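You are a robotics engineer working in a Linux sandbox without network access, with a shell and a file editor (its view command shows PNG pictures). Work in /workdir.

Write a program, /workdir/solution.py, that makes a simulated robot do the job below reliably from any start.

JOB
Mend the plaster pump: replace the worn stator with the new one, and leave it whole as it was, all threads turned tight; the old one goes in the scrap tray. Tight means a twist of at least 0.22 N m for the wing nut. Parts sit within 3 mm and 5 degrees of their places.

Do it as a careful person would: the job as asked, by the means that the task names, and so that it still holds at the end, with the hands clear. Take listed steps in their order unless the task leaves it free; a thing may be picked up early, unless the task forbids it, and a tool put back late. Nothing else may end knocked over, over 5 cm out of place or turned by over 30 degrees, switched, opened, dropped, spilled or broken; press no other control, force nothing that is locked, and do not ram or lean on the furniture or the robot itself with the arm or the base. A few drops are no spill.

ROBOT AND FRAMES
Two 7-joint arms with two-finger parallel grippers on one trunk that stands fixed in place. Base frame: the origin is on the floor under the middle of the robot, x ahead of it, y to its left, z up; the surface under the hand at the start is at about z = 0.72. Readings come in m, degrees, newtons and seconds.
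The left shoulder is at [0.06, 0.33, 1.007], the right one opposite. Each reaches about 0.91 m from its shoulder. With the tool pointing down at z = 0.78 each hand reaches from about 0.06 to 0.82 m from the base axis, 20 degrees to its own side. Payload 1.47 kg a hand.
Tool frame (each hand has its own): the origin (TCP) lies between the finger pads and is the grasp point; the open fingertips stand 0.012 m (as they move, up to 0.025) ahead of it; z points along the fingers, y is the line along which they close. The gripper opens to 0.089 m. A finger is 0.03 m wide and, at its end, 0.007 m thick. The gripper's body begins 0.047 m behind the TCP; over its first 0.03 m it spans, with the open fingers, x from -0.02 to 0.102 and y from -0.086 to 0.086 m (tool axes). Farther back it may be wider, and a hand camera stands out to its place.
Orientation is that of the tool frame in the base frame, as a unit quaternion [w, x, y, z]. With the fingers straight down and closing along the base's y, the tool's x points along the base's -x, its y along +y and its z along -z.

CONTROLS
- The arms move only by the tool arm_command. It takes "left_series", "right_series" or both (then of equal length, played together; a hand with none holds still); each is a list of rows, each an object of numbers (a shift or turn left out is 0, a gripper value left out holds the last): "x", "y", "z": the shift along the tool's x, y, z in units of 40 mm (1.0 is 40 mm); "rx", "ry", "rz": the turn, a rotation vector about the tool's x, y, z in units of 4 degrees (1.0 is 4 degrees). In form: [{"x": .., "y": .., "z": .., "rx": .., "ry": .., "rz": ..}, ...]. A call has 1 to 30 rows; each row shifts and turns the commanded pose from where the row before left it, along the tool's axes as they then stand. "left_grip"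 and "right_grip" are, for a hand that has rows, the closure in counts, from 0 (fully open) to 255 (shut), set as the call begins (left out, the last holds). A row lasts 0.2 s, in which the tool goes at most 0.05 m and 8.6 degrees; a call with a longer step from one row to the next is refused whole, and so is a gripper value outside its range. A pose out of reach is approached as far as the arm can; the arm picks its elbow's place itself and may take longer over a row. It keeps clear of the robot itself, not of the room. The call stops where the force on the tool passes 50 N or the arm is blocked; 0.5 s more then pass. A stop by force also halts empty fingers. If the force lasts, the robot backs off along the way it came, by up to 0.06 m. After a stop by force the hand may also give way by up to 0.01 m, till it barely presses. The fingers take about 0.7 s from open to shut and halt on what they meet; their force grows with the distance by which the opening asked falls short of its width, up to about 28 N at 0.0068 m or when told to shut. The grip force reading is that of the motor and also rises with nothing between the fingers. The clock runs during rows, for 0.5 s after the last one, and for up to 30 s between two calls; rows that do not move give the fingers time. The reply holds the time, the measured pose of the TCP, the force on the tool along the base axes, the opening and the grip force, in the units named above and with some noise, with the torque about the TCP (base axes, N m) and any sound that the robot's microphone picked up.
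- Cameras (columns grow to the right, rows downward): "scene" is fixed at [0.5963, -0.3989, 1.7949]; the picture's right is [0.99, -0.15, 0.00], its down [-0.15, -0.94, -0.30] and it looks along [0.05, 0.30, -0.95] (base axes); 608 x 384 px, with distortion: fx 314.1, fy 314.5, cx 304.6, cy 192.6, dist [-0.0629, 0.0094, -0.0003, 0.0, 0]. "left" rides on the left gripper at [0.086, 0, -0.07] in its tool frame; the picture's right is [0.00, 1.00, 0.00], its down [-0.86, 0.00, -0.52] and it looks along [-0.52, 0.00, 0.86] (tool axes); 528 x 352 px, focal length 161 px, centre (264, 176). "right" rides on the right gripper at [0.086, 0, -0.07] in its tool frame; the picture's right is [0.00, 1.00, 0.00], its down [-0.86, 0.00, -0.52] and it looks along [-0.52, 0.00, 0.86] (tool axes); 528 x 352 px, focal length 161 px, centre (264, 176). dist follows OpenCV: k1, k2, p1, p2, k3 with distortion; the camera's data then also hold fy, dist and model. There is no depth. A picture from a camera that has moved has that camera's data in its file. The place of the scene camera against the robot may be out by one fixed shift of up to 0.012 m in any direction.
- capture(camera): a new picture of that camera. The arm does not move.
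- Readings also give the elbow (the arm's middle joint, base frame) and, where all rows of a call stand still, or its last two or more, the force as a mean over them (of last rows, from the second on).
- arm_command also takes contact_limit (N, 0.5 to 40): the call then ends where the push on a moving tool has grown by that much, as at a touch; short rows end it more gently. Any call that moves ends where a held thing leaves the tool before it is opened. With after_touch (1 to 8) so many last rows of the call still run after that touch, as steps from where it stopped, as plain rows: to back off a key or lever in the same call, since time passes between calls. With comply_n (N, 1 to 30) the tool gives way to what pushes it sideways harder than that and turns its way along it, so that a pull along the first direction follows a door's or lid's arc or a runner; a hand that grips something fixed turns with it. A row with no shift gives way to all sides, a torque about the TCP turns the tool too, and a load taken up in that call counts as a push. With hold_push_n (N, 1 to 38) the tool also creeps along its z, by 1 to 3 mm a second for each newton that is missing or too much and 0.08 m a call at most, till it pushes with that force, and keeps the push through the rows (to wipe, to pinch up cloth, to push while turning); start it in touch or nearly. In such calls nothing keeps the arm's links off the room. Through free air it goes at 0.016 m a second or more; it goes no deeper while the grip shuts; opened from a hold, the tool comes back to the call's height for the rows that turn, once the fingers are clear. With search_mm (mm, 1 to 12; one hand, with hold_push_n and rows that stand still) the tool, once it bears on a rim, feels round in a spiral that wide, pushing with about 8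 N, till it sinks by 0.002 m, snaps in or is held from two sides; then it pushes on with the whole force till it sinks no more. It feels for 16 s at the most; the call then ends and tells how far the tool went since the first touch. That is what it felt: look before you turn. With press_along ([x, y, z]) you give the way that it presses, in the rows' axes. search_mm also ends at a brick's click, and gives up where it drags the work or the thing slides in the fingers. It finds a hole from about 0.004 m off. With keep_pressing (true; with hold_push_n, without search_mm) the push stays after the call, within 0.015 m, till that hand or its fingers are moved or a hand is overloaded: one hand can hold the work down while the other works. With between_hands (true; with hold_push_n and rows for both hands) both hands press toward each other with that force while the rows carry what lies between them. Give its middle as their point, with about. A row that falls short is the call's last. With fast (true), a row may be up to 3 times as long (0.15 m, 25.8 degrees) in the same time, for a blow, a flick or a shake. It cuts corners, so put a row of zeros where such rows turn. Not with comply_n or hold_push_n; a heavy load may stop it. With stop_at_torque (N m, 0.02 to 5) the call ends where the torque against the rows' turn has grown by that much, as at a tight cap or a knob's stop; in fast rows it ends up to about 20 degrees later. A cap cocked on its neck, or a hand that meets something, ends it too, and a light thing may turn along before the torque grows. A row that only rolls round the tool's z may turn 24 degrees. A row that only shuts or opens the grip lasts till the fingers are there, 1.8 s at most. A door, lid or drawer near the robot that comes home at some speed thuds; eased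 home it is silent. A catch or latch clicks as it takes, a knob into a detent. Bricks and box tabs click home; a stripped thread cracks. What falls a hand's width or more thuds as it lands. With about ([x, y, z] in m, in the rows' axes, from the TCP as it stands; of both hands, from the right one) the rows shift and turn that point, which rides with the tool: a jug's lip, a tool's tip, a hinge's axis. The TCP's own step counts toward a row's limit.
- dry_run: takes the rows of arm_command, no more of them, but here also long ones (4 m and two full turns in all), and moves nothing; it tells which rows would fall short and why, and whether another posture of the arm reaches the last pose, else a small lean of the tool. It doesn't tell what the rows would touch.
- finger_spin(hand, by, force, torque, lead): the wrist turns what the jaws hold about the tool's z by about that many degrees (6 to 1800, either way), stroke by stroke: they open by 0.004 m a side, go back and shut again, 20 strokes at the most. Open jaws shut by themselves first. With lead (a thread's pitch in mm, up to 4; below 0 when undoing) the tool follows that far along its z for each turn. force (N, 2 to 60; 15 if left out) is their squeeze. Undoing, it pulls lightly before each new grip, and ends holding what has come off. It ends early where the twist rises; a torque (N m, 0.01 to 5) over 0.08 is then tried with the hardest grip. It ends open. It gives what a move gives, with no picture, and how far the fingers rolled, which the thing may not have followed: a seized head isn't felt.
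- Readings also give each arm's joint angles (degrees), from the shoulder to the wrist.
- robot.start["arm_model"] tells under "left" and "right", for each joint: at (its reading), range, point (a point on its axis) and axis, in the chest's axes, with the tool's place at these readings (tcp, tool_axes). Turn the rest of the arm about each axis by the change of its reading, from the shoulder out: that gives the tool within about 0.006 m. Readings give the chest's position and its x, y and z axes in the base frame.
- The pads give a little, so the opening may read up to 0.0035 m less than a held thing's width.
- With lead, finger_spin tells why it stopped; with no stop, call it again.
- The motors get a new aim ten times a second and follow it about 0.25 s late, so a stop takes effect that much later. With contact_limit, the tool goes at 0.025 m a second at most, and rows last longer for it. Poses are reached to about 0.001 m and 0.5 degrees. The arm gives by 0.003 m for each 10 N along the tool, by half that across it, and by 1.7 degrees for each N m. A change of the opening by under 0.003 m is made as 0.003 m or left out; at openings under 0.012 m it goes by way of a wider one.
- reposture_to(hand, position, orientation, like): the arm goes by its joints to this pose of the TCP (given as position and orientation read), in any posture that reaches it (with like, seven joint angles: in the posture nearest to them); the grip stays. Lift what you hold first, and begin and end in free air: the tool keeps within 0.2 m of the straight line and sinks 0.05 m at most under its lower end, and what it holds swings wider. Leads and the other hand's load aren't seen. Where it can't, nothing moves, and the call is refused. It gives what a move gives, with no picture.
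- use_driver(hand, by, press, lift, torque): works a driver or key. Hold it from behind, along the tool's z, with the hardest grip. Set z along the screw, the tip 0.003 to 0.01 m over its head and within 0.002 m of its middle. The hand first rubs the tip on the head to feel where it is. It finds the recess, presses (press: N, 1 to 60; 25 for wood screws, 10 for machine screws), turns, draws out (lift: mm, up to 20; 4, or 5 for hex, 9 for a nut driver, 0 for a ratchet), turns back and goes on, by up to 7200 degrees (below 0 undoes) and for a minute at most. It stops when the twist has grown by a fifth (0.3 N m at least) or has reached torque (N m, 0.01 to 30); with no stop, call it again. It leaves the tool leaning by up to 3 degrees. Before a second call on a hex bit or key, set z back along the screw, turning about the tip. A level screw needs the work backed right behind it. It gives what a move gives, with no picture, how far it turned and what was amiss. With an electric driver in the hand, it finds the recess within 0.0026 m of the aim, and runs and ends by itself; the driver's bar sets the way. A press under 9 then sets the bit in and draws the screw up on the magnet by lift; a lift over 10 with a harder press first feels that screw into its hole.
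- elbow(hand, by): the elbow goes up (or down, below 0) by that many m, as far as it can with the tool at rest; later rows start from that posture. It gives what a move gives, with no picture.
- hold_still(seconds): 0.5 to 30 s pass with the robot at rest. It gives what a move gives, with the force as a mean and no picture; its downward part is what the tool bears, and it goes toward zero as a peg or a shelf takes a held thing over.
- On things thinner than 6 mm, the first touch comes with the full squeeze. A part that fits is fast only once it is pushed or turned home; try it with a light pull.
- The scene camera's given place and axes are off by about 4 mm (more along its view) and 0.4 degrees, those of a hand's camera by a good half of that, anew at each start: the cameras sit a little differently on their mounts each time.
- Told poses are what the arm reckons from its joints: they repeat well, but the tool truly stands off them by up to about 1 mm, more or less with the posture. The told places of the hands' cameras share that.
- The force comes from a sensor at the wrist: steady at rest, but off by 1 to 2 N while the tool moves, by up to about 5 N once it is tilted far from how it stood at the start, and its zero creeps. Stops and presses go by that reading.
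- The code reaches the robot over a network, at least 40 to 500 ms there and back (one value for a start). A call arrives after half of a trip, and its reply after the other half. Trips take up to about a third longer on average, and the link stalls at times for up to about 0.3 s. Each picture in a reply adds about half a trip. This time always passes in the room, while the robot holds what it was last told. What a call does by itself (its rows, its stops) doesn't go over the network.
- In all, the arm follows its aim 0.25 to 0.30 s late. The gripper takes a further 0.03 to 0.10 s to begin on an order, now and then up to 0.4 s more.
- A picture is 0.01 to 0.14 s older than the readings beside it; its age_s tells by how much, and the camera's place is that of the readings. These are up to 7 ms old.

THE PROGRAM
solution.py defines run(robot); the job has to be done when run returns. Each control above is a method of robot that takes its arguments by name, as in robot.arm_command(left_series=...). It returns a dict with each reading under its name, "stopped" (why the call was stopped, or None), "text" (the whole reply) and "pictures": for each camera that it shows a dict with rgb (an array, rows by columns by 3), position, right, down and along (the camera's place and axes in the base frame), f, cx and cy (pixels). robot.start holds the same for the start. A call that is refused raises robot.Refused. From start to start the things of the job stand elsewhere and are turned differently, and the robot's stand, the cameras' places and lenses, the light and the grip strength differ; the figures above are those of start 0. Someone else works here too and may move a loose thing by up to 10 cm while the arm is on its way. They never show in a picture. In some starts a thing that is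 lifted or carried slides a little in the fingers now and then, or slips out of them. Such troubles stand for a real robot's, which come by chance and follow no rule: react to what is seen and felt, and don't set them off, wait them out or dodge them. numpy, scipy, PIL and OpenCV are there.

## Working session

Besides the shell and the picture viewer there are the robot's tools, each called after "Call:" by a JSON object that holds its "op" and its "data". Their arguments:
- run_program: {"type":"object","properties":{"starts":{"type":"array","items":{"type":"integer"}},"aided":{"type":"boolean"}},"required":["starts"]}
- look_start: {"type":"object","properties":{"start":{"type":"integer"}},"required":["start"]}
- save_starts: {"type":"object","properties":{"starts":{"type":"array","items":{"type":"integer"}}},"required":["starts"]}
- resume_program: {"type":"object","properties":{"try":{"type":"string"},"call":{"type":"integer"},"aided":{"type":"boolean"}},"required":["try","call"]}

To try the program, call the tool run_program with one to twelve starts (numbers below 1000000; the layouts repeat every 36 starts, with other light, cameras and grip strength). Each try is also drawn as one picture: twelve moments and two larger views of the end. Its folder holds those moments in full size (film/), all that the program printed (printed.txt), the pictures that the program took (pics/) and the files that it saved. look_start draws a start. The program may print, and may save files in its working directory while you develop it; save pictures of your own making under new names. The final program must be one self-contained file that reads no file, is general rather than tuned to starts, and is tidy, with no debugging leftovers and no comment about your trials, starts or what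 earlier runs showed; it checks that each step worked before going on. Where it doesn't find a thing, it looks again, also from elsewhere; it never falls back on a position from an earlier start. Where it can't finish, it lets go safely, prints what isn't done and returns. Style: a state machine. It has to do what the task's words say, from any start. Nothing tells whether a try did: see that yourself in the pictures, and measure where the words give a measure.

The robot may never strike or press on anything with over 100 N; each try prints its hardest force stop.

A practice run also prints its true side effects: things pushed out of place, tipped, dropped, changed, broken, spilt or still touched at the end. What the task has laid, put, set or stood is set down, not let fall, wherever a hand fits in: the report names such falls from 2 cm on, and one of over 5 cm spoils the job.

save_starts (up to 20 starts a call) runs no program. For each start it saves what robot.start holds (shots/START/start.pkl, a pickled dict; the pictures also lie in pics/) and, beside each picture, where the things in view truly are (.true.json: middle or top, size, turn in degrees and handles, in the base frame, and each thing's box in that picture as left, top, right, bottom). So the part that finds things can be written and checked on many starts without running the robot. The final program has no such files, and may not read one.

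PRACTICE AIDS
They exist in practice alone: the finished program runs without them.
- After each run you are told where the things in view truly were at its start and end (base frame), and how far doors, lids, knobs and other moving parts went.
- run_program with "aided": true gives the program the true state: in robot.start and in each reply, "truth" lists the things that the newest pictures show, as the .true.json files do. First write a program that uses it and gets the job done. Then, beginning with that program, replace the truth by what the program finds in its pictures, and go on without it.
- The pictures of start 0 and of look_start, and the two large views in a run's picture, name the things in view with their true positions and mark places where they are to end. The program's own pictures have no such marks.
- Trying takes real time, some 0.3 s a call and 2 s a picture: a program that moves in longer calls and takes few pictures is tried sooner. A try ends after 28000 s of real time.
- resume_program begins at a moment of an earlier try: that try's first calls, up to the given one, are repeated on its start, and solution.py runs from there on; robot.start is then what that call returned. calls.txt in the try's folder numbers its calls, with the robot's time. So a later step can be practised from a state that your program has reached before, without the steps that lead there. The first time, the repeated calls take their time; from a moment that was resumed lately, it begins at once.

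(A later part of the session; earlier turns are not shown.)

```bash
cd /workdir && ls && wc -l src/*.py && cat src/a_base.py src/b_view.py src/c_shape.py
```

```text
all.txt
dev
pics
runs
shots
solution.py
src
start0
  103 src/a_base.py
  115 src/b_view.py
  217 src/c_shape.py
   83 src/d_find.py
  189 src/e_parts.py
  153 src/f_arm.py
   54 src/g_room.py
  271 src/h_site.py
  293 src/i_job.py
 1478 total
"""Mend the plaster pump: swap the worn stator for the new one and close the pump again."""
import copy
import math
from collections import namedtuple

import cv2
import numpy as np
from scipy import ndimage
from scipy.spatial.transform import Rotation

# ---------------------------------------------------------------- sizes (m)

BENCH = 0.72                    # height of the bench top
ROD_X = 0.058                   # tie rods, from the pump's middle
ROD_TOP = BENCH + 0.149
STATOR_R, STATOR_H = 0.025, 0.100
STATOR_SEAT = BENCH + 0.026     # underside of a fitted stator
FLANGE_SEAT = BENCH + 0.122     # underside of the fitted flange's ring
PLATE_TOP, SPOUT_TOP = 0.014, 0.054     # above the flange's underside
PLATE_WIDTH = 0.062
NUT_SEAT = FLANGE_SEAT + PLATE_TOP
WING_THICKNESS = 0.0044
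PITCH = 0.00125                 # of the rods' thread
THREAD = 6 * 360                # degrees from a nut's seat to the end of the thread
TRAY_FLOOR = BENCH + 0.004

UP = np.array([0.0, 0.0, 1.0])


# ---------------------------------------------------------------- geometry

def turn(axis, degrees):
    """Rotation matrix about a coordinate axis ('x', 'y' or 'z')."""
    return Rotation.from_euler(axis, degrees, degrees=True).as_matrix()


def from_rotvec(vector):
    return cv2.Rodrigues(np.asarray(vector, float))[0]


def wrap(degrees, period=360.0):
    return (degrees + period / 2) % period - period / 2


def bearing(vector):
    return math.degrees(math.atan2(vector[1], vector[0]))


def at_height(point, z):
    return np.array([point[0], point[1], z])


def apart(a, b):
    """Horizontal distance."""
    return math.hypot(a[0] - b[0], a[1] - b[1])


class Pose:
    """A place and an orientation."""

    def __init__(self, p, R=None):
        self.p = np.array(p, float)
        self.R = np.eye(3) if R is None else np.array(R, float)

    @classmethod
    def upright(cls, point, z, yaw=0.0):
        return cls(at_height(point, z), turn('z', yaw))

    def __call__(self, points):
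        return np.asarray(points) @ self.R.T + self.p

    def __mul__(self, other):
        return Pose(self(other.p), self.R @ other.R)

    def inverse(self):
        return Pose(-self.R.T @ self.p, self.R.T)

    def shifted(self, shift):
        return Pose(self.p + shift, self.R)

    def lifted(self, height):
        return self.shifted(UP * height)

    def turned(self, point, axis, degrees):
        """Turned about an axis through a point."""
        R = from_rotvec(np.asarray(axis) * math.radians(degrees))
        return Pose(R @ (self.p - point) + point, R @ self.R)

    @property
    def yaw(self):
        return bearing(self.R[:, 0])

    @property
    def lean(self):
        """Angle between its z and the vertical, either way up."""
        return math.degrees(math.acos(min(1.0, abs(self.R[2, 2]))))


def tool_pose(point, heading, pitch=0.0):
    """Fingers down, the camera toward `heading`; with pitch the fingers swing that way too."""
    return Pose(point, turn('z', heading) @ turn('x', 180) @ turn('y', pitch))


# ---------------------------------------------------------------- pictures

HAND_CAMERA = Pose([0.086, 0.0, -0.07], np.array([[0, 1, 0], [-0.857, 0, -0.516], [-0.516, 0, 0.857]]).T)


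def fingertip(opening):
    """How far the fingertips stand ahead of the TCP."""
    return float(np.interp(opening, [0.03, 0.05, 0.062, 0.089], [0.0246, 0.0226, 0.0204, 0.012]))


class View:
    """A picture with its camera, its colour classes and its edges."""

    def __init__(self, picture, opening=None, mount=None):
        self.rgb = np.asarray(picture['rgb'], np.float32)
        self.size = np.array(self.rgb.shape[1::-1])
        self.focal = np.array([picture['f'], picture.get('fy') or picture['f']], float)
        self.centre = np.array([picture['cx'], picture['cy']], float) - 0.5
        self.dist = picture.get('dist')
        self.told = Pose(picture['position'], np.array([picture[k] for k in ('right', 'down', 'along')], float).T)
        self.remount(np.zeros(6) if mount is None else mount)
        self.usable = np.ones(self.rgb.shape[:2], np.uint8)
        if opening is not None:
            self._mask_gripper(opening)
        self._classify()
        self._tensors = {}

    def remount(self, mount):
        """Correct the told camera place by a shift and a turn in the camera's own axes."""
        self.camera = self.told * Pose(mount[:3], from_rotvec(mount[3:]))

    def _pixels(self, local):
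        depth = np.maximum(local[..., 2:], 1e-3)
        xy = local[..., :2] / depth
        if self.dist is not None:
            k1, k2, p1, p2, k3 = self.dist[:5]
            x, y = xy[..., 0], xy[..., 1]
            r2 = np.minimum(x * x + y * y, 3.0)
            radial = 1 + r2 * (k1 + r2 * (k2 + r2 * k3))
            xy = np.stack([x * radial + 2 * p1 * x * y + p2 * (r2 + 2 * x * x),
                           y * radial + 2 * p2 * x * y + p1 * (r2 + 2 * y * y)], -1)
        return xy * self.focal + self.centre

    def project(self, points):
        return self._pixels((np.asarray(points) - self.camera.p) @ self.camera.R)

    def on_plane(self, pixels, z):
        """Where the rays through these pixels meet the level plane at height z."""
        pixels = np.asarray(pixels, float).reshape(-1, 2)
        xy = (pixels - self.centre) / self.focal
        if self.dist is not None:
            xy = cv2.undistortPoints(xy[:, None], np.eye(3), np.asarray(self.dist, float))[:, 0]
        rays = np.c_[xy, np.ones(len(xy))] @ self.camera.R.T
        return self.camera.p + rays * ((z - self.camera.p[2]) / np.minimum(rays[:, 2:], -1e-3))

    def read(self, image, pixels):
        """The image's values at the nearest pixels."""
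        index = np.clip(np.rint(pixels), 0, self.size - 1).astype(np.intp)
        return image[index[..., 1], index[..., 0]]

    def sees(self, pixels):
        inside = np.all((pixels >= 2) & (pixels <= self.size - 3), axis=-1)
        return inside & (self.read(self.usable, pixels) > 0)

    def _mask_gripper(self, opening):
        half, tip = opening / 2, fingertip(opening) + 0.005
        for side in (-1, 1):
            corners = [(x, side * y, z) for x in (-0.02, 0.021)
                       for y, z in ((half - 0.004, tip), (half + 0.012, tip), (half - 0.004, -0.045),
                                    (half + 0.05, -0.025), (half + 0.06, -0.045))]
            outline = self._pixels(HAND_CAMERA.inverse()(corners)).astype(np.int32)
            cv2.fillConvexPoly(self.usable, cv2.convexHull(outline), 0)
        self.usable[int(self.centre[1] + 0.66 * self.focal[1]):] = 0

    def mask(self, prisms, margin=3):
        """A copy of the view that is blind where these prisms stand."""
        hidden = np.zeros_like(self.usable)
        for prism in prisms:
            pixels = np.clip(self.project(prism.corners), -2000, 2000)
            cv2.fillConvexPoly(hidden, cv2.convexHull(np.rint(pixels).astype(np.int32)), 1)
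        view = copy.copy(self)
        view.usable = self.usable & (1 - cv2.dilate(hidden, np.ones((2 * margin + 1,) * 2, np.uint8)))
        return view

    def _classify(self):
        """Colour classes, judged against the wood of the bench so that a colour cast drops out."""
        logs = np.log(cv2.GaussianBlur(self.rgb, (0, 0), 0.7) + 6)
        features = np.dstack([logs[..., 0] - logs[..., 1], logs[..., 1] - logs[..., 2], logs[..., 1]])
        grid = np.stack(np.meshgrid(np.arange(0.3, 1.0, 0.01), np.arange(-0.7, 0.7, 0.01), BENCH), -1)
        pixels = self.project(grid.reshape(-1, 3))
        found = self.read(features, pixels[self.sees(pixels)])
        found = found[(abs(found[:, 0] - 0.21) < 0.19) & (abs(found[:, 1] - 0.38) < 0.2) & (found[:, 2] > 4.3)]
        wood = np.median(found, axis=0) if len(found) > 30 else np.array([0.19, 0.34, 5.1])
        redder, yellower, lighter = np.moveaxis(features - wood, -1, 0)
        warmer = redder + yellower
        self.wood = (warmer > -0.17) & (abs(redder) < 0.13) & (yellower < 0.17) & (lighter > -1.6)
        self.grey = warmer < -0.22
        self.slate = (warmer < -0.4) & (lighter < -0.15)
        self.black = (warmer < -0.1) & (lighter < -0.45) | (warmer < 0.25) & (lighter < -0.85)
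        self.dull = self.grey | self.black
        self.orange = (redder > 0.2) & (yellower > 0.12)
        self.red = (redder > 0.3) & (yellower < 0.1)
        self.brass = (yellower > 0.12) & (redder < 0.25)

    def tensor(self, blur):
        """Structure tensor (xx, xy, yy) of the colours' relative change per pixel."""
        if blur not in self._tensors:
            logs = np.log(cv2.GaussianBlur(self.rgb, (0, 0), 0.6) + 12)
            dx, dy = cv2.Sobel(logs, -1, 1, 0) / 8, cv2.Sobel(logs, -1, 0, 1) / 8
            tensor = np.dstack([(dx * dx).sum(-1), (dx * dy).sum(-1), (dy * dy).sum(-1)])
            tensor /= (tensor[..., 0] + tensor[..., 2] + 0.09 ** 2)[..., None]
            self._tensors[blur] = cv2.GaussianBlur(tensor, (0, 0), blur)
        return self._tensors[blur]


# ---------------------------------------------------------------- shapes

def circle(radius, x=0.0, corners=20):
    angles = np.arange(corners) * 2 * np.pi / corners
    return np.c_[x + radius * np.cos(angles), radius * np.sin(angles)]


def rectangle(length, width):
    return np.array([(1, 1), (-1, 1), (-1, -1), (1, -1)]) * (length / 2, width / 2)


class Prism:
    """A convex outline drawn out from `low` to `high`; `faint` ones hide things but show no edges."""

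    def __init__(self, outline, low, high, pose=None, faint=False):
        pose = pose or Pose((0, 0, 0))
        self.outline, self.low, self.high, self.pose, self.faint = outline, low, high, pose, faint
        count = len(outline)
        bottom, top = (pose(np.c_[outline, np.full(count, z)]) for z in (low, high))
        along = np.roll(bottom, -1, 0) - bottom
        up = pose.R[:, 2]
        sides = np.cross(along, up)
        sides /= np.linalg.norm(sides, axis=1, keepdims=True)
        self.corners = np.r_[bottom, top]
        self.normals = np.r_[sides, [up, -up]]
        self.offsets = np.r_[(sides * bottom).sum(1), up @ top[0], -up @ bottom[0]]
        rounded = count > 8
        self.lines = []     # (from, to, the two faces' normals, shows only as an outline)
        for i in range(count):
            j = (i + 1) % count
            self.lines += [(top[i], top[j], up, sides[i], False), (bottom[i], bottom[j], -up, sides[i], False),
                           (bottom[j], top[j], sides[i], sides[j], rounded)]

    def placed(self, pose):
        return Prism(self.outline, self.low, self.high, pose * self.pose, self.faint)

    def blocks(self, points, eye):
        """Which of the lines from these points to the eye run through the prism."""
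        start = points @ self.normals.T - self.offsets + 0.0002
        rate = (eye - points) @ self.normals.T
        with np.errstate(divide='ignore', invalid='ignore'):
            cut = -start / rate
        enter = np.where(rate < 0, cut, 0).max(1)
        leave = np.where(rate >= 0, cut, 1).min(1)
        return enter < leave

    def distance(self, points):
        """Roughly how far points lie outside (below 0: inside)."""
        return (points @ self.normals.T - self.offsets).max(-1)


class Shape:
    """Prisms, and rings (radius, x, z, facing) drawn on their level faces, as sampled edges."""

    def __init__(self, prisms, rings=(), spacing=0.003):
        self.prisms, self.rings = prisms, list(rings)
        lines = [line for prism in prisms if not prism.faint for line in prism.lines]
        for radius, x, z, facing in rings:
            ring = np.c_[circle(radius, x), np.full(20, z)]
            lines += [(a, b, UP * facing, UP * facing, False) for a, b in zip(ring, np.roll(ring, -1, 0))]
        samples = []
        for a, b, first, second, outline_only in lines:
            length = np.linalg.norm(b - a)
            count = max(1, round(length / spacing))
            samples += [np.r_[a + (b - a) * (k + 0.5) / count, (b - a) / length, first, second, outline_only]
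                        for k in range(count)]
        samples = np.array(samples)
        self.points, self.tangents, self.first, self.second = np.split(samples[:, :12], 4, axis=1)
        self.outline_only = samples[:, 12] > 0
        self.corners = np.concatenate([prism.corners for prism in prisms])

    def placed(self, pose):
        return [prism.placed(pose) for prism in self.prisms]

    def edges(self, pose, view, hiders=()):
        """The edge samples that the view should show: their indices, pixels and image normals."""
        eye = pose.inverse()(view.camera.p)
        sight = eye - self.points
        first, second = (sight * self.first).sum(1) > 0, (sight * self.second).sum(1) > 0
        index = np.flatnonzero((first ^ second) | (first & second & ~self.outline_only))
        for prism in self.prisms:
            index = index[~prism.blocks(self.points[index], eye)]
        for prism in hiders:
            index = index[~prism.blocks(pose(self.points[index]), view.camera.p)]
        pixels = view.project(pose(self.points[index]))
        along = view.project(pose(self.points[index] + 0.001 * self.tangents[index])) - pixels
        length = np.linalg.norm(along, axis=1, keepdims=True)
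        keep = view.sees(pixels) & (length[:, 0] > 0.35 * np.median(length) if len(index) else False)
        return index[keep], pixels[keep], (along[keep] / length[keep])[:, ::-1] * (1, -1)


WING = np.array([(0.005, 0.003), (0.011, 0.003), (0.0195, 0.012), (0.0195, 0.019), (0.0165, 0.023),
                 (0.012, 0.0215), (0.005, 0.012)])
NUT = Shape([Prism(circle(0.0084), 0, 0.013)]
            + [Prism(WING, -WING_THICKNESS / 2, WING_THICKNESS / 2, Pose((0, 0, 0), turn('z', yaw) @ turn('x', 90)))
               for yaw in (0, 180)],
            rings=[(0.004, 0, 0.013, 1), (0.004, 0, 0, -1)], spacing=0.0015)
FLANGE = Shape([Prism(rectangle(0.146, PLATE_WIDTH), 0.005, PLATE_TOP),
                Prism(circle(0.020), PLATE_TOP, PLATE_TOP + 0.002),
                Prism(circle(0.015), PLATE_TOP, SPOUT_TOP - 0.01, faint=True),
                Prism(circle(0.016), SPOUT_TOP - 0.01, SPOUT_TOP),
                Prism(circle(0.029), 0, 0.005, faint=True)],
               rings=[(0.0103, 0, SPOUT_TOP, 1), (0.0045, ROD_X, PLATE_TOP, 1), (0.0045, -ROD_X, PLATE_TOP, 1)])
STATOR = Shape([Prism(circle(STATOR_R, corners=24), 0, STATOR_H)],
               rings=[(radius, 0, z, facing) for radius in (0.0218, 0.0118) for z, facing in ((STATOR_H, 1), (0, -1))])
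TRAY = Shape([Prism(rectangle(0.004, 0.16) + (x, 0), 0, 0.035) for x in (-0.073, 0.073)]
             + [Prism(rectangle(0.15, 0.004) + (0, y), 0, 0.035) for y in (-0.078, 0.078)])
FRAME = Shape([Prism(rectangle(0.19, 0.11), 0, 0.008),
               Prism(rectangle(0.14, 0.05), 0.008, 0.026, faint=True),
               Prism(circle(0.011), 0.026, 0.115, faint=True)]
              + [Prism(circle(0.004, x, 10), 0.026, ROD_TOP - BENCH, faint=True) for x in (-ROD_X, ROD_X)])
PUMP = Shape(FRAME.prisms + FLANGE.placed(Pose(UP * (FLANGE_SEAT - BENCH)))
             + [Prism(circle(STATOR_R), 0.026, 0.122, faint=True)]
             + [Prism(rectangle(0.041, 0.017), 0, 0.023, Pose((x, 0, NUT_SEAT - BENCH)), faint=True)
                for x in (-ROD_X, ROD_X)],
             rings=[(0.0103, 0, FLANGE_SEAT - BENCH + SPOUT_TOP, 1)])


# ---------------------------------------------------------------- fitting shapes to pictures

LEVEL = (0, 1, 5)               # a pose's freedoms: shifts along and turns about x, y, z
FREE = (0, 1, 2, 3, 4, 5)


def edge_response(view, pixels, normals, blur):
    """From -1 to 1: how well the picture's edges at these pixels run across the normals."""
    xx, xy, yy = np.moveaxis(view.read(view.tensor(blur), pixels), -1, 0)
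    nx, ny = normals[..., 0], normals[..., 1]
    return ((xx - yy) * (nx * nx - ny * ny) + 4 * xy * nx * ny) * view.sees(pixels)


def sweep(shape, poses, views, reach, step, hiders=(), blur=1.5, axes=np.eye(3)):
    """Slide each pose about along the first two axes; returns each one's best (score, pose), best first."""
    line = np.arange(-round(reach / step), round(reach / step) + 1) * step
    shifts = np.array([(x, y, 0.0) for x in line for y in line]) @ axes.T
    results = []
    for pose in poses:
        total, count = np.zeros(len(shifts)), 1
        for view in views:
            index, _, normals = shape.edges(pose, view, hiders)
            thin = slice(None, None, max(1, len(index) // 90))
            points = pose(shape.points[index[thin]])
            total += edge_response(view, view.project(points + shifts[:, None]), normals[thin], blur).sum(1)
            count += len(points)
        best = int(np.argmax(total))
        results.append((total[best] / max(count, 40), pose.shifted(shifts[best])))
    return sorted(results, key=lambda result: -result[0])


def find_edges(view, pixels, normals, reach):
    """Offsets along the normals to the nearest strong edges, and their contrasts."""
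    steps = np.arange(-reach - 1, reach + 1.01, 0.25)
    tangents = normals[:, ::-1] * (1, -1)
    profile = 0
    for aside in (-0.7, 0.0, 0.7):
        spots = (pixels + aside * tangents)[:, None] + steps[:, None] * normals[:, None]
        profile = profile + cv2.remap(view.rgb, spots.astype(np.float32), None, cv2.INTER_LINEAR) / 3
    slope = np.linalg.norm(ndimage.gaussian_filter1d(profile, 2.0, axis=1, order=1), axis=-1) * 4
    slope /= profile.mean((1, 2))[:, None] + 15
    inner = slope[:, 1:-1]
    peak = (inner >= slope[:, :-2]) & (inner > slope[:, 2:]) & (abs(steps[1:-1]) <= reach)
    merit = np.where(peak, np.minimum(inner, 0.5) * np.exp(-0.5 * (steps[1:-1] / reach) ** 2), 0)
    rows, best = np.arange(len(pixels)), merit.argmax(1) + 1
    before, at, after = (slope[rows, best + k] for k in (-1, 0, 1))
    fine = np.clip(0.5 * (before - after) / np.minimum(before - 2 * at + after, -1e-9), -1, 1)
    return steps[best] + 0.25 * fine, np.where(merit.max(1) > 0, at, 0)


def nudged(pose, change, axes):
    return Pose(pose.p + axes @ change[:3], from_rotvec(axes @ change[3:]) @ pose.R)


def refine(shape, pose, views, freedoms=LEVEL, hiders=(), mount=None, reaches=(3, 2.5, 2, 1.5), axes=np.eye(3)):
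    """Pull the shape's edges onto the pictures' edges; returns the pose and the share that lie on one.

    With `mount` (changed in place) the hand camera's seat on the gripper is fitted along with it."""
    count = len(freedoms) + (0 if mount is None else 6)
    matched = 0.0
    for reach in reaches:
        normal, gradient = np.eye(count) * 1e3, np.zeros(count)
        normal[:len(freedoms), :len(freedoms)] *= np.diag([30 if k < 3 else 0.03 for k in freedoms])
        hits = []
        for view in views:
            index, pixels, normals = shape.edges(pose, view, hiders)
            if len(index) < 5:
                continue
            offsets, contrast = find_edges(view, pixels, normals, reach)
            hits.append((contrast > 0.06) & (abs(offsets) < 1.0))
            weights = np.minimum(contrast / 0.2, 1) ** 2 / (1 + (offsets / (0.35 * reach)) ** 2)
            points = shape.points[index]
            moved = [view.project(nudged(pose, 1e-5 * np.eye(6)[k], axes)(points)) for k in freedoms]
            if mount is not None:
                for change in 1e-5 * np.eye(6):
                    view.remount(mount + change)
                    moved.append(view.project(pose(points)))
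                view.remount(mount)
            jacobian = ((np.array(moved) - pixels) * normals).sum(-1).T / 1e-5
            normal += jacobian.T @ (jacobian * weights[:, None])
            gradient += jacobian.T @ (weights * offsets)
        if not hits:
            return pose, 0.0
        if mount is not None:
            prior = 4.0 / np.array([0.003] * 3 + [0.005] * 3) ** 2
            normal[-6:, -6:] += np.diag(prior)
            gradient[-6:] -= prior * mount
        step = np.linalg.solve(normal, gradient)
        change = np.zeros(6)
        change[list(freedoms)] = step[:len(freedoms)]
        pose = nudged(pose, change, axes)
        if mount is not None:
            mount += step[-6:]
            for view in views:
                view.remount(mount)
        matched = float(np.concatenate(hits).mean())
    return pose, matched
```

```bash
cd /workdir && cat src/d_find.py src/e_parts.py
```

```text
# ---------------------------------------------------------------- finding things

class Grid:
    """A square of level cells about a point, for laying pictures over each other."""

    def __init__(self, centre, reach, cell=0.004):
        self.cell = cell
        line = np.arange(-round(reach / cell), round(reach / cell) + 1) * cell
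        self.xy = np.stack(np.meshgrid(centre[0] + line, centre[1] + line, indexing='ij'), -1)

    def layers(self, views, colour, z):
        """For each view, which cells at height z show this colour class, and which it sees at all."""
        points = np.dstack([self.xy, np.full(self.xy.shape[:2], z)])
        pixels = [view.project(points) for view in views]
        seen = np.array([view.sees(p) for view, p in zip(views, pixels)])
        return np.array([view.read(getattr(view, colour), p) for view, p in zip(views, pixels)]) & seen, seen

    def share(self, views, colour, z):
        shows, seen = self.layers(views, colour, z)
        return (shows.sum(0) / (seen.sum(0) + 0.2)).astype(np.float32)

    def mean(self, image, outline, hole=None, yaw=0.0):
        """The image's mean within an outline (less a hole) set down on each cell."""
        half = int(np.linalg.norm(outline, axis=1).max() / self.cell) + 1
        kernel = np.zeros((2 * half + 1,) * 2, np.float32)
        for polygon, value in ((outline, 1), (hole, 0)):
            if polygon is not None:
                cells = polygon @ turn('z', yaw)[:2, :2].T / self.cell + half
                cv2.fillConvexPoly(kernel, np.rint(cells[:, ::-1]).astype(np.int32), value)
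        return cv2.filter2D(image, -1, kernel / kernel.sum(), borderType=cv2.BORDER_CONSTANT)

    def peaks(self, score, count, floor, spacing):
        """Up to `count` (score, cell index) of the best places that lie apart."""
        score, found = score.copy(), []
        while len(found) < count and score.max() > floor:
            index = np.unravel_index(score.argmax(), score.shape)
            found.append((float(score[index]), index))
            score[np.linalg.norm(self.xy - self.xy[index], axis=-1) < spacing] = -np.inf
        return found

    def index(self, points):
        cells = np.rint((np.asarray(points)[..., :2] - self.xy[0, 0]) / self.cell).astype(int)
        cells = np.clip(cells, 0, len(self.xy) - 1)
        return cells[..., 0], cells[..., 1]


def pump_candidates(views):
    """Rough poses of the pump, likeliest first: a grey plate over a slate one, with bench all round."""
    grid = Grid((0.6, 0.0), 0.75, 0.006)
    base, plate = rectangle(0.19, 0.11), rectangle(0.146, PLATE_WIDTH)
    low = grid.share(views, 'grey', BENCH + 0.008) + grid.share(views, 'slate', BENCH + 0.008)
    high = grid.share(views, 'grey', NUT_SEAT)
    bare = grid.layers(views, 'wood', BENCH)[0].any(0).astype(np.float32)
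    yaws = np.arange(-90, 90, 7.5)
    scores = np.array([(grid.mean(low, base, yaw=yaw) + grid.mean(high, plate, yaw=yaw))
                       * grid.mean(bare, rectangle(0.25, 0.17), base, yaw) ** 2 for yaw in yaws])
    scores *= abs(grid.xy[..., 0] - 0.6) < 0.35
    return [Pose.upright(grid.xy[index], BENCH, yaws[scores[:, index[0], index[1]].argmax()])
            for _, index in grid.peaks(scores.max(0), 3, 0.4, 0.1)]


def fit_pump(views, guess, mount):
    """The pump's pose from hand pictures at several headings, or None; fits the camera's seat too."""
    poses = [Pose.upright(guess.p, BENCH, guess.yaw + change) for change in range(-24, 25, 3)]
    pose = sweep(PUMP, poses, views, 0.036, 0.004, blur=2.0)[0][1]
    pose, matched = refine(PUMP, pose, views, mount=mount, reaches=(7, 6, 5, 4, 3, 2.5, 2, 1.5, 1.5))
    return pose if matched > 0.7 else None


def find_tray(views, near, reach):
    """The red tray's pose, or None; part of it may be out of sight."""
    grid = Grid(near, reach + 0.12)
    red, seen = grid.layers(views, 'red', BENCH + 0.025)
    votes = ((2.0 * red - seen).sum(0) / (seen.sum(0) + 0.2)).astype(np.float32)
    outline, yaws = rectangle(0.15, 0.16), np.arange(0, 180, 6)
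    inside = np.array([grid.mean(votes, outline, yaw=yaw) for yaw in yaws])
    scores = inside - 0.7 * np.array([grid.mean(votes, outline * 1.3, outline, yaw) for yaw in yaws])
    scores[inside < 0.3] = 0
    for _, index in grid.peaks(scores.max(0), 1, 0.5, 0.1):
        return Pose.upright(grid.xy[index], BENCH, yaws[scores[:, index[0], index[1]].argmax()])
    return None


def resting(shape, rotation):
    """The shape, so turned, lying on the plane z = 0 with its middle over the origin."""
    corners = shape.corners @ rotation.T
    middle = rotation @ (shape.corners.max(0) + shape.corners.min(0)) / 2
    return Pose((-middle[0], -middle[1], -corners[:, 2].min()), rotation)


def patches(colour, outline, heights, normal=None):
    """Points on a face (or, without a normal, on a round wall) that should show this colour."""
    points = np.array([(x, y, z) for x, y in outline for z in heights])
    return colour, points, points * (1, 1, 0) if normal is None else np.tile(normal, (len(points), 1))


class Kind:
    """What a loose part looks like and the ways it can lie: (rotation, yaw period) each."""

    def __init__(self, shape, colours, girth, rests, paint, least):
        self.shape, self.colours, self.girth, self.paint, self.least = shape, colours, girth, paint, least
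        self.rests = [(resting(shape, rotation), period) for rotation, period in rests]
        self.middle = (shape.corners.max(0) + shape.corners.min(0)) / 2

    def painted(self, pose, views, hiders):
        """The smallest share, over its colours, of the visible patches that show that colour."""
        shares = [1.0]
        for colour, points, normals in self.paint:
            hits = []
            for view in views:
                eye = pose.inverse()(view.camera.p)
                sight = eye - points
                facing = (sight * normals).sum(1) / np.linalg.norm(sight, axis=1) / np.linalg.norm(normals, axis=1)
                keep = (facing > 0.25) & view.sees(view.project(pose(points)))
                for prism in self.shape.prisms:
                    keep &= ~prism.blocks(points, eye)
                for prism in hiders:
                    keep &= ~prism.blocks(pose(points), view.camera.p)
                hits += list(view.read(getattr(view, colour), view.project(pose(points[keep]))))
            if len(hits) > 3:
                shares.append(np.mean(hits))
        return min(shares)

    def settle(self, poses, views, reach, hiders, freedoms=LEVEL, axes=np.eye(3)):
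        """The best (quality, pose) near these poses, or None if none is good enough."""
        step = min(0.003, self.girth / 6)
        fits = []
        for _, pose in sweep(self.shape, poses, views, reach, step, hiders, axes=axes)[:3]:
            pose, matched = refine(self.shape, pose, views, freedoms, hiders, axes=axes)
            score = sweep(self.shape, [pose], views, 0, step, hiders, blur=0.7)[0][0]
            if matched > 0.6 and score > self.least and self.painted(pose, views, hiders) > 0.7:
                fits.append((matched * score, pose))
        return max(fits, key=lambda fit: fit[0], default=None)

    def confirm(self, views, expected, hiders=()):
        """The part's exact pose if it lies about as expected, else None."""
        poses = [expected.turned(expected(self.middle), UP, yaw) for yaw in (0, -8, 8)]
        fit = self.settle(poses, views, 0.012, hiders)
        return fit and fit[1]

    def held(self, view, tool, expected):
        """The part's pose between the fingers, where it can slide and swing but not much else."""
        axes = tool.R[:, [2, 0, 1]]
        poses = [expected.turned(tool.p, axes[:, 2], swing) for swing in range(-30, 31, 5)]
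        fit = self.settle(poses, [view], 0.024, (), (0, 1, 2, 5), axes)
        return fit and fit[1]

    def spots(self, views, near, reach, level, hiders):
        """Places on a level where the part's colours show."""
        grid = Grid(near, reach, min(0.004, self.girth / 4))
        height = level + min(self.middle[2], 0.03)
        views = [view.mask([prism for prism in hiders if prism.corners[:, 2].max() > level + 0.012], 1)
                 for view in views]
        shows = sum(weight * grid.share(views, colour, height) for colour, weight in self.colours.items())
        evidence = (grid.mean(shows, circle(self.girth))
                    - 0.7 * grid.mean(shows, circle(4.5 * self.girth), circle(3 * self.girth)))
        return [at_height(grid.xy[index], level) for _, index in grid.peaks(evidence, 6, 0.08, 2 * self.girth)]

    def search(self, views, spots, hiders, guesses=()):
        """The part's pose at one of these spots, however it lies, or near one of the guesses; else None."""
        fits = [self.settle([Pose.upright(spot, spot[2], yaw) * rest
                             for rest, period in self.rests for yaw in np.arange(0, period, 12)],
                            views, 1.3 * self.girth, hiders, FREE) for spot in spots]
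        fits = [fit for fit in fits if fit and fit[1](self.shape.corners)[:, 2].min() > BENCH - 0.005
                and all(prism.distance(fit[1](self.shape.corners)).min() > -0.004 for prism in hiders)]
        fits += [self.settle(poses, views, self.girth, hiders, FREE) for poses in guesses]
        best = max(filter(None, fits), key=lambda fit: fit[0], default=None)


STATOR_RESTS = [(np.eye(3), 1), (turn('y', 90), 180)]
STATOR_ENDS = [patches('dull', circle(0.016, corners=8), [STATOR_H], UP),
               patches('dull', circle(0.016, corners=8), [0], -UP)]
NEW_STATOR = Kind(STATOR, {'orange': 1.0, 'black': 0.4}, 0.022, STATOR_RESTS,
                  STATOR_ENDS + [patches('orange', circle(STATOR_R, corners=12), (0.02, 0.05, 0.08))], 0.5)
WORN_STATOR = Kind(STATOR, {'grey': 1.0, 'black': 1.0}, 0.022, STATOR_RESTS, STATOR_ENDS, 0.4)
OUTLET_FLANGE = Kind(FLANGE, {'grey': 1.0}, 0.028, [(np.eye(3), 180)],
                     [patches('grey', np.r_[rectangle(0.13, 0.045), rectangle(0.07, 0.045)], [PLATE_TOP], UP)],
                     0.42)
WING_NUT = Kind(NUT, {'brass': 1.0}, 0.009, [(np.eye(3), 180), (turn('x', 121), 360)], [], 0.22)


# ---------------------------------------------------------------- the parts and how to take them

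Grasp = namedtuple('Grasp', 'tool width bonus')
FLIP = Pose(UP * STATOR_H, turn('x', 180))      # a stator is the same either way up


def off_floor(tool, width, floor):
    """The tool pose, raised if need be so that the fingertips clear the floor."""
    tips = tool([(x, y, fingertip(width)) for x in (-0.015, 0.015) for y in (-width / 2, width / 2)])
    return tool.lifted(max(0.0, floor + 0.0015 - tips[:, 2].min()))


class Part:
    """A loose part: where it is and how it is held."""

    leans = ()                      # tilts about its x from which it falls upright

    def __init__(self, name, kind, seat, place='pump'):
        self.name, self.kind, self.seat = name, kind, seat
        self.place = place          # 'pump', 'bench', 'tray', 'hand' or 'astray'
        self.pose = seat            # where it is, or was last
        self.in_hand = None         # its pose in the tool's frame
        self.scrap = False

    @property
    def stands(self):
        return self.pose.R[2, 2] > math.cos(math.radians(8))

    def floor(self, pose):
        return max(BENCH, pose(self.kind.shape.corners)[:, 2].min())

    def hold(self, tool):
        self.in_hand, self.place = tool.inverse() * self.pose, 'hand'


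class Nut(Part):
    GRIP = 0.038                    # TCP over the underside, with the fingertips just above the hub
    leans = (27, -27)

    def __init__(self, seat):
        super().__init__('wing nut', WING_NUT, seat)
        self.turned = 0.0           # degrees up from its seat
        self.tight = False

    def grasps(self, pose):
        """By the wings' faces if it stands; else by the hub or the wing tips, leaning so as to right it."""
        upright = pose.R[2, 2] > 0.95
        grasps = [Grasp(tool_pose(pose(UP * self.GRIP), pose.yaw + heading), WING_THICKNESS, 0.02)
                  for heading in (0, 180) if upright]
        if self.place == 'pump':
            return grasps
        for heading, width, height in ((0, 0.02, 0.007), (90, 0.039, 0.0155), (180, 0.02, 0.007), (270, 0.039, 0.0155)):
            for pitch in (-30, -15, 0, 20, 40):
                tool = tool_pose(pose(UP * height), pose.yaw + heading, pitch)
                tool = tool * Pose((0.009 * np.sign(pitch), 0, 0.005 - fingertip(width)))
                rights = not upright and pitch == -30 and width > 0.03 and tool.R[:2, 0] @ pose.R[:2, 2] > 0
                grasps.append(Grasp(off_floor(tool, width, self.floor(pose)), width, 0.03 * rights))
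        return grasps


class Flange(Part):
    GRIP = 0.023

    def grasps(self, pose):
        """By the plate's long edges."""
        return [Grasp(off_floor(pose * tool_pose(UP * self.GRIP, heading, pitch), PLATE_WIDTH, self.floor(pose)),
                      PLATE_WIDTH, 0.01 * (pitch == 0)) for heading in (0, 180) for pitch in (0, -15, 15, 30)]


class Stator(Part):
    GRIP = 0.085

    def grasps(self, pose):
        """By its top if it stands; else by its middle, or by an end, leaning so as to right it."""
        width = 2 * STATOR_R
        if pose.lean < 30:
            return [Grasp(pose * tool_pose(UP * self.GRIP, heading, pitch), width, 0.0)
                    for pitch in (0, 15, 30, 45) for heading in range(0, 360, 15)]
        ways = [(0.05, 0, pitch, 0.0) for pitch in (-20, 0, 20, 40)]
        if not self.scrap:
            ways += [(0.078, 0, -30, 0.03), (0.078, 180, 50, 0.025)]
        return [Grasp(off_floor(tool_pose(end(UP * height), bearing(end.R[:, 2]) + heading, pitch), width,
                                self.floor(pose)), width, bonus)
                for end in (pose, pose * FLIP) for height, heading, pitch, bonus in ways]

    def hold(self, tool):
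        self.pose = min(self.pose, self.pose * FLIP, key=lambda pose: np.linalg.norm(pose(UP * STATOR_H) - tool.p))
        super().hold(tool)
```

```bash
cd /workdir && cat src/f_arm.py src/g_room.py
```

```text
# ---------------------------------------------------------------- the arm

OPEN, NARROW, SHUT = 0, 110, 255        # jaw counts; NARROW clears a nut's wings and the spout beside it
FULL_OPENING, NARROW_OPENING = 0.0888, 0.051


class Trouble(Exception):
    """A step went wrong; the machine lets go, looks again and retries."""


def heading_of(pose):
    return bearing(pose.R[:, 1]) + 90


class Arm:
    """One arm, moved by absolute poses of its tool."""

    def __init__(self, robot, hand):
        self.robot, self.hand = robot, hand
        self.side = 1 if hand == 'left' else -1
        self.shoulder = np.array([0.06, 0.33 * self.side, 1.007])
        self.mount = np.zeros(6)        # correction of the camera's seat
        self.carried = None             # the opening with which the jaws took their load
        self._read(robot.start)
        self.aim = self.pose

    def _read(self, reply):
        w, x, y, z = reply[f'{self.hand}_orientation']
        self.pose = Pose(reply[f'{self.hand}_position'], Rotation.from_quat([x, y, z, w]).as_matrix())
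        self.force = np.array(reply[f'{self.hand}_ft_force'])
        self.twist = reply[f'{self.hand}_torque'][2]
        self.opening = reply[f'{self.hand}_opening']
        self.stopped = reply.get('stopped')

    def look(self):
        picture = self.robot.capture(camera=self.hand)['pictures'][self.hand]
        return View(picture, self.opening + (0.012 if self.carried else 0), self.mount)

    def azimuth(self, point):
        return bearing(np.asarray(point) - self.shoulder)

    def roll_of(self, pose):
        """How far the wrist is rolled from the middle of its range."""
        return wrap(heading_of(pose) - self.azimuth(pose.p))

    def reaches(self, pose):
        wrist = pose.p - 0.247 * pose.R[:, 2] - self.shoulder
        along = wrist @ pose.R[:, 2]
        across = math.sqrt(max(wrist @ wrist - along ** 2, 0))
        roll = abs(self.roll_of(pose))
        return (math.hypot(along, across - 0.076) < 0.642 and apart(wrist, (0, 0)) > 0.18 and pose.R[2, 2] < -0.35
                and (roll < 145 - pose.lean / 2 if pose.lean < 56 else 55 < roll < 105))

    def path(self, start, end, step=0.045, degrees=8.0):
        """Poses along the straight way, the wrist rolling through the middle of its range."""
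        headings = [self.azimuth(pose.p) + self.roll_of(pose) for pose in (start, end)]
        tilts = [Rotation.from_matrix(tool_pose(UP, heading).R.T @ pose.R).as_rotvec()
                 for heading, pose in zip(headings, (start, end))]
        angle = abs(headings[1] - headings[0]) + math.degrees(np.linalg.norm(tilts[1] - tilts[0]))
        count = math.ceil(max(np.linalg.norm(end.p - start.p) / step, angle / degrees, 1))
        return [tool_pose(start.p + t * (end.p - start.p), headings[0] + t * (headings[1] - headings[0]))
                * Pose((0, 0, 0), from_rotvec(tilts[0] + t * (tilts[1] - tilts[0])))
                for t in np.arange(1, count + 1) / count]

    def _command(self, rows, grip, options):
        options = {f'{self.hand}_series': rows, **options}
        if grip is not None:
            options[f'{self.hand}_grip'] = grip
        self._read(self.robot.arm_command(**options))

    def follow(self, poses, grip=None, **options):
        """Go through these poses, a row each. True if a stop asked for in `options` ended the way."""
        for first in range(0, len(poses), 30):
            rows, start = [], self.aim
            for pose in poses[first:first + 30]:
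                change = self.aim.inverse() * pose
                shift = np.round(change.p, 4)
                angles = np.round(Rotation.from_matrix(change.R).as_rotvec(degrees=True), 1)
                self.aim = self.aim * Pose(shift, from_rotvec(np.radians(angles)))
                rows.append(dict(zip(('x', 'y', 'z', 'rx', 'ry', 'rz'), np.r_[shift / 0.04, angles / 4].tolist())))
            self._command(rows, grip, options)
            if self.stopped:
                self.aim = Pose(self.pose.p, start.R) if np.allclose(start.R, self.aim.R, atol=0.01) else self.pose
            if self.lost_hold:
                raise Trouble('the part slipped out of the fingers')
            if self.stopped and not options:
                raise Trouble(f'the arm was stopped ({self.stopped})')
            if self.stopped:
                return True
        return False

    def move(self, goal, step=0.045, grip=None, **options):
        return self.follow(self.path(self.aim, goal, step), grip, **options)

    def align(self, goal):
        """Move to a pose in free air, then take out what the readings show to be left."""
        self.move(goal, 0.02)
        error = self.pose.inverse() * goal
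        if np.linalg.norm(error.p) > 0.0004 or np.trace(error.R) < 3 - math.radians(0.25) ** 2:
            self.aim = self.pose
            self.move(goal, 0.02)
        if np.linalg.norm(self.pose.p - goal.p) > 0.004:
            raise Trouble('the arm does not get there')

    def feel(self, rise, limit=4.0, step=0.003):
        """Go straight up or down, slowly; True if something was met on the way."""
        return self.move(self.aim.lifted(rise), step, contact_limit=limit)

    def wiggle_in(self, push, reach_mm):
        """Press down and feel round until the held part sinks onto its pin."""
        self.follow([self.aim] * 3, hold_push_n=push, search_mm=reach_mm, press_along=(-self.aim.R[2]).tolist())
        self.aim = Pose(self.pose.p, self.aim.R)

    def roll(self, degrees, rise=0.0, grip=None, per_row=22.5, axis=None, **options):
        """Set the jaws, then turn about the vertical, anticlockwise from above, through the TCP or `axis`."""
        count = max(1, math.ceil(abs(degrees) / per_row))
        axis = self.aim.p if axis is None else axis
        poses = [self.aim.turned(axis, UP, t * degrees).lifted(t * rise) for t in np.arange(1, count + 1) / count]
        return self.follow([self.aim] * (0 if grip is None else 3) + poses, grip, **options)

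    def jaws(self, grip):
        self.carried = None
        self.follow([self.aim] * 2, grip)

    def take(self, width):
        self.jaws(SHUT)
        if abs(self.opening - width) > 0.35 * width:
            raise Trouble('the fingers did not close on the part')
        self.carried = self.opening

    def release(self):
        self.jaws(NARROW if self.opening < 0.043 else OPEN)

    @property
    def lost_hold(self):
        return bool(self.carried) and self.opening < 0.5 * self.carried

    def home(self, point):
        """Go to a point high in free air, in the posture that leaves the wrist most room."""
        azimuth = self.azimuth(point)
        goal = tool_pose(point, azimuth)
        x, y, z, w = Rotation.from_matrix(goal.R).as_quat().tolist()
        self._read(self.robot.reposture_to(hand=self.hand, position=goal.p.tolist(), orientation=[w, x, y, z],
                                           like=[-self.side * azimuth, 20, 0, 90, 0, 70, 0]))
        self.aim = self.pose

    def stow(self):
        """Draw the hand back, clear of the bench and of the other arm."""
        if self.aim.p[2] < 1.05:
            self.move(Pose(at_height(self.aim.p + 0.25 * (self.shoulder - self.aim.p), 1.08), self.aim.R))
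        self.home(np.array([0.3, 0.36 * self.side, 1.2]))


# ---------------------------------------------------------------- room to move

def hand_points(opening):
    """Points on the fingers and on the rest of the hand, in the tool's frame."""
    half, tip = opening / 2, fingertip(opening)
    fingers = [(x, side * y, z) for side in (-1, 1) for x in (-0.015, 0, 0.015)
               for y, z in ((half, tip), (half + 0.007, tip), (half + 0.012, 0), (half + 0.03, -0.025))]
    palm = [(x, y, -0.047) for x in np.linspace(-0.02, 0.102, 9) for y in np.linspace(-0.086, 0.086, 9)]
    wrist = [(x, y, z) for radius, z in ((0.05, -0.08), (0.055, -0.12), (0.06, -0.17), (0.075, -0.22), (0.075, -0.28))
             for x, y in circle(radius, corners=10)]
    return np.array(fingers), np.array(palm + wrist + [(0.11, y, -0.09) for y in (-0.04, 0, 0.04)])


def body_points(shape):
    """The shape's corners, thinned out, with points between them."""
    corners = shape.corners[::max(1, len(shape.corners) // 60)]
    return np.r_[corners, shape.points[::max(1, len(shape.points) // 60)]]


class Bench:
    """Where the bench is bare. Whatever else stands on it is taken to be as tall as it is wide."""

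    def __init__(self, views, centre, known):
        self.grid = Grid(centre, 0.55, 0.005)
        wood, seen = self.grid.layers([view.mask(known) for view in views], 'wood', BENCH)
        covered = np.zeros(wood.shape[1:], np.uint8)
        for prism in known:
            cells = np.array(self.grid.index(prism.corners)).T[:, ::-1]
            cv2.fillConvexPoly(covered, cv2.convexHull(cells.astype(np.int32)), 1)
        covered = ndimage.binary_dilation(covered, iterations=5)
        covered |= ndimage.binary_dilation(covered, iterations=6) & ~seen.any(0)
        self.free = self._margins(wood.any(0) | covered, centre)
        self.firm = self._margins((wood.sum(0) > 0.5 * seen.sum(0)) | covered, centre)

    def _margins(self, bare, centre):
        """Each cell's distance from the rim of the bare patch about the centre; below 0 outside."""
        bare = ndimage.binary_opening(ndimage.binary_closing(bare), iterations=2)
        labels = ndimage.label(bare)[0]
        bare = labels == labels[self.grid.index(centre)]
        return (ndimage.distance_transform_edt(bare) - ndimage.distance_transform_edt(~bare)) * self.grid.cell

    def footing(self, points):
        return self.firm[self.grid.index(points)]

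    def room(self, points, prisms):
        """For each set of points (last axis but one), the least distance to what stands on the bench."""
        height = points[..., 2] - BENCH
        room = np.maximum(self.free[self.grid.index(points)] + np.maximum(height - 0.05, 0) / 3, height - 0.27)
        for prism in prisms:
            near = np.all((points > prism.corners.min(0) - 0.04) & (points < prism.corners.max(0) + 0.04), -1)
            room[near] = np.minimum(room[near], prism.distance(points[near]))
        return np.minimum(room.min(-1), 0.04)
```

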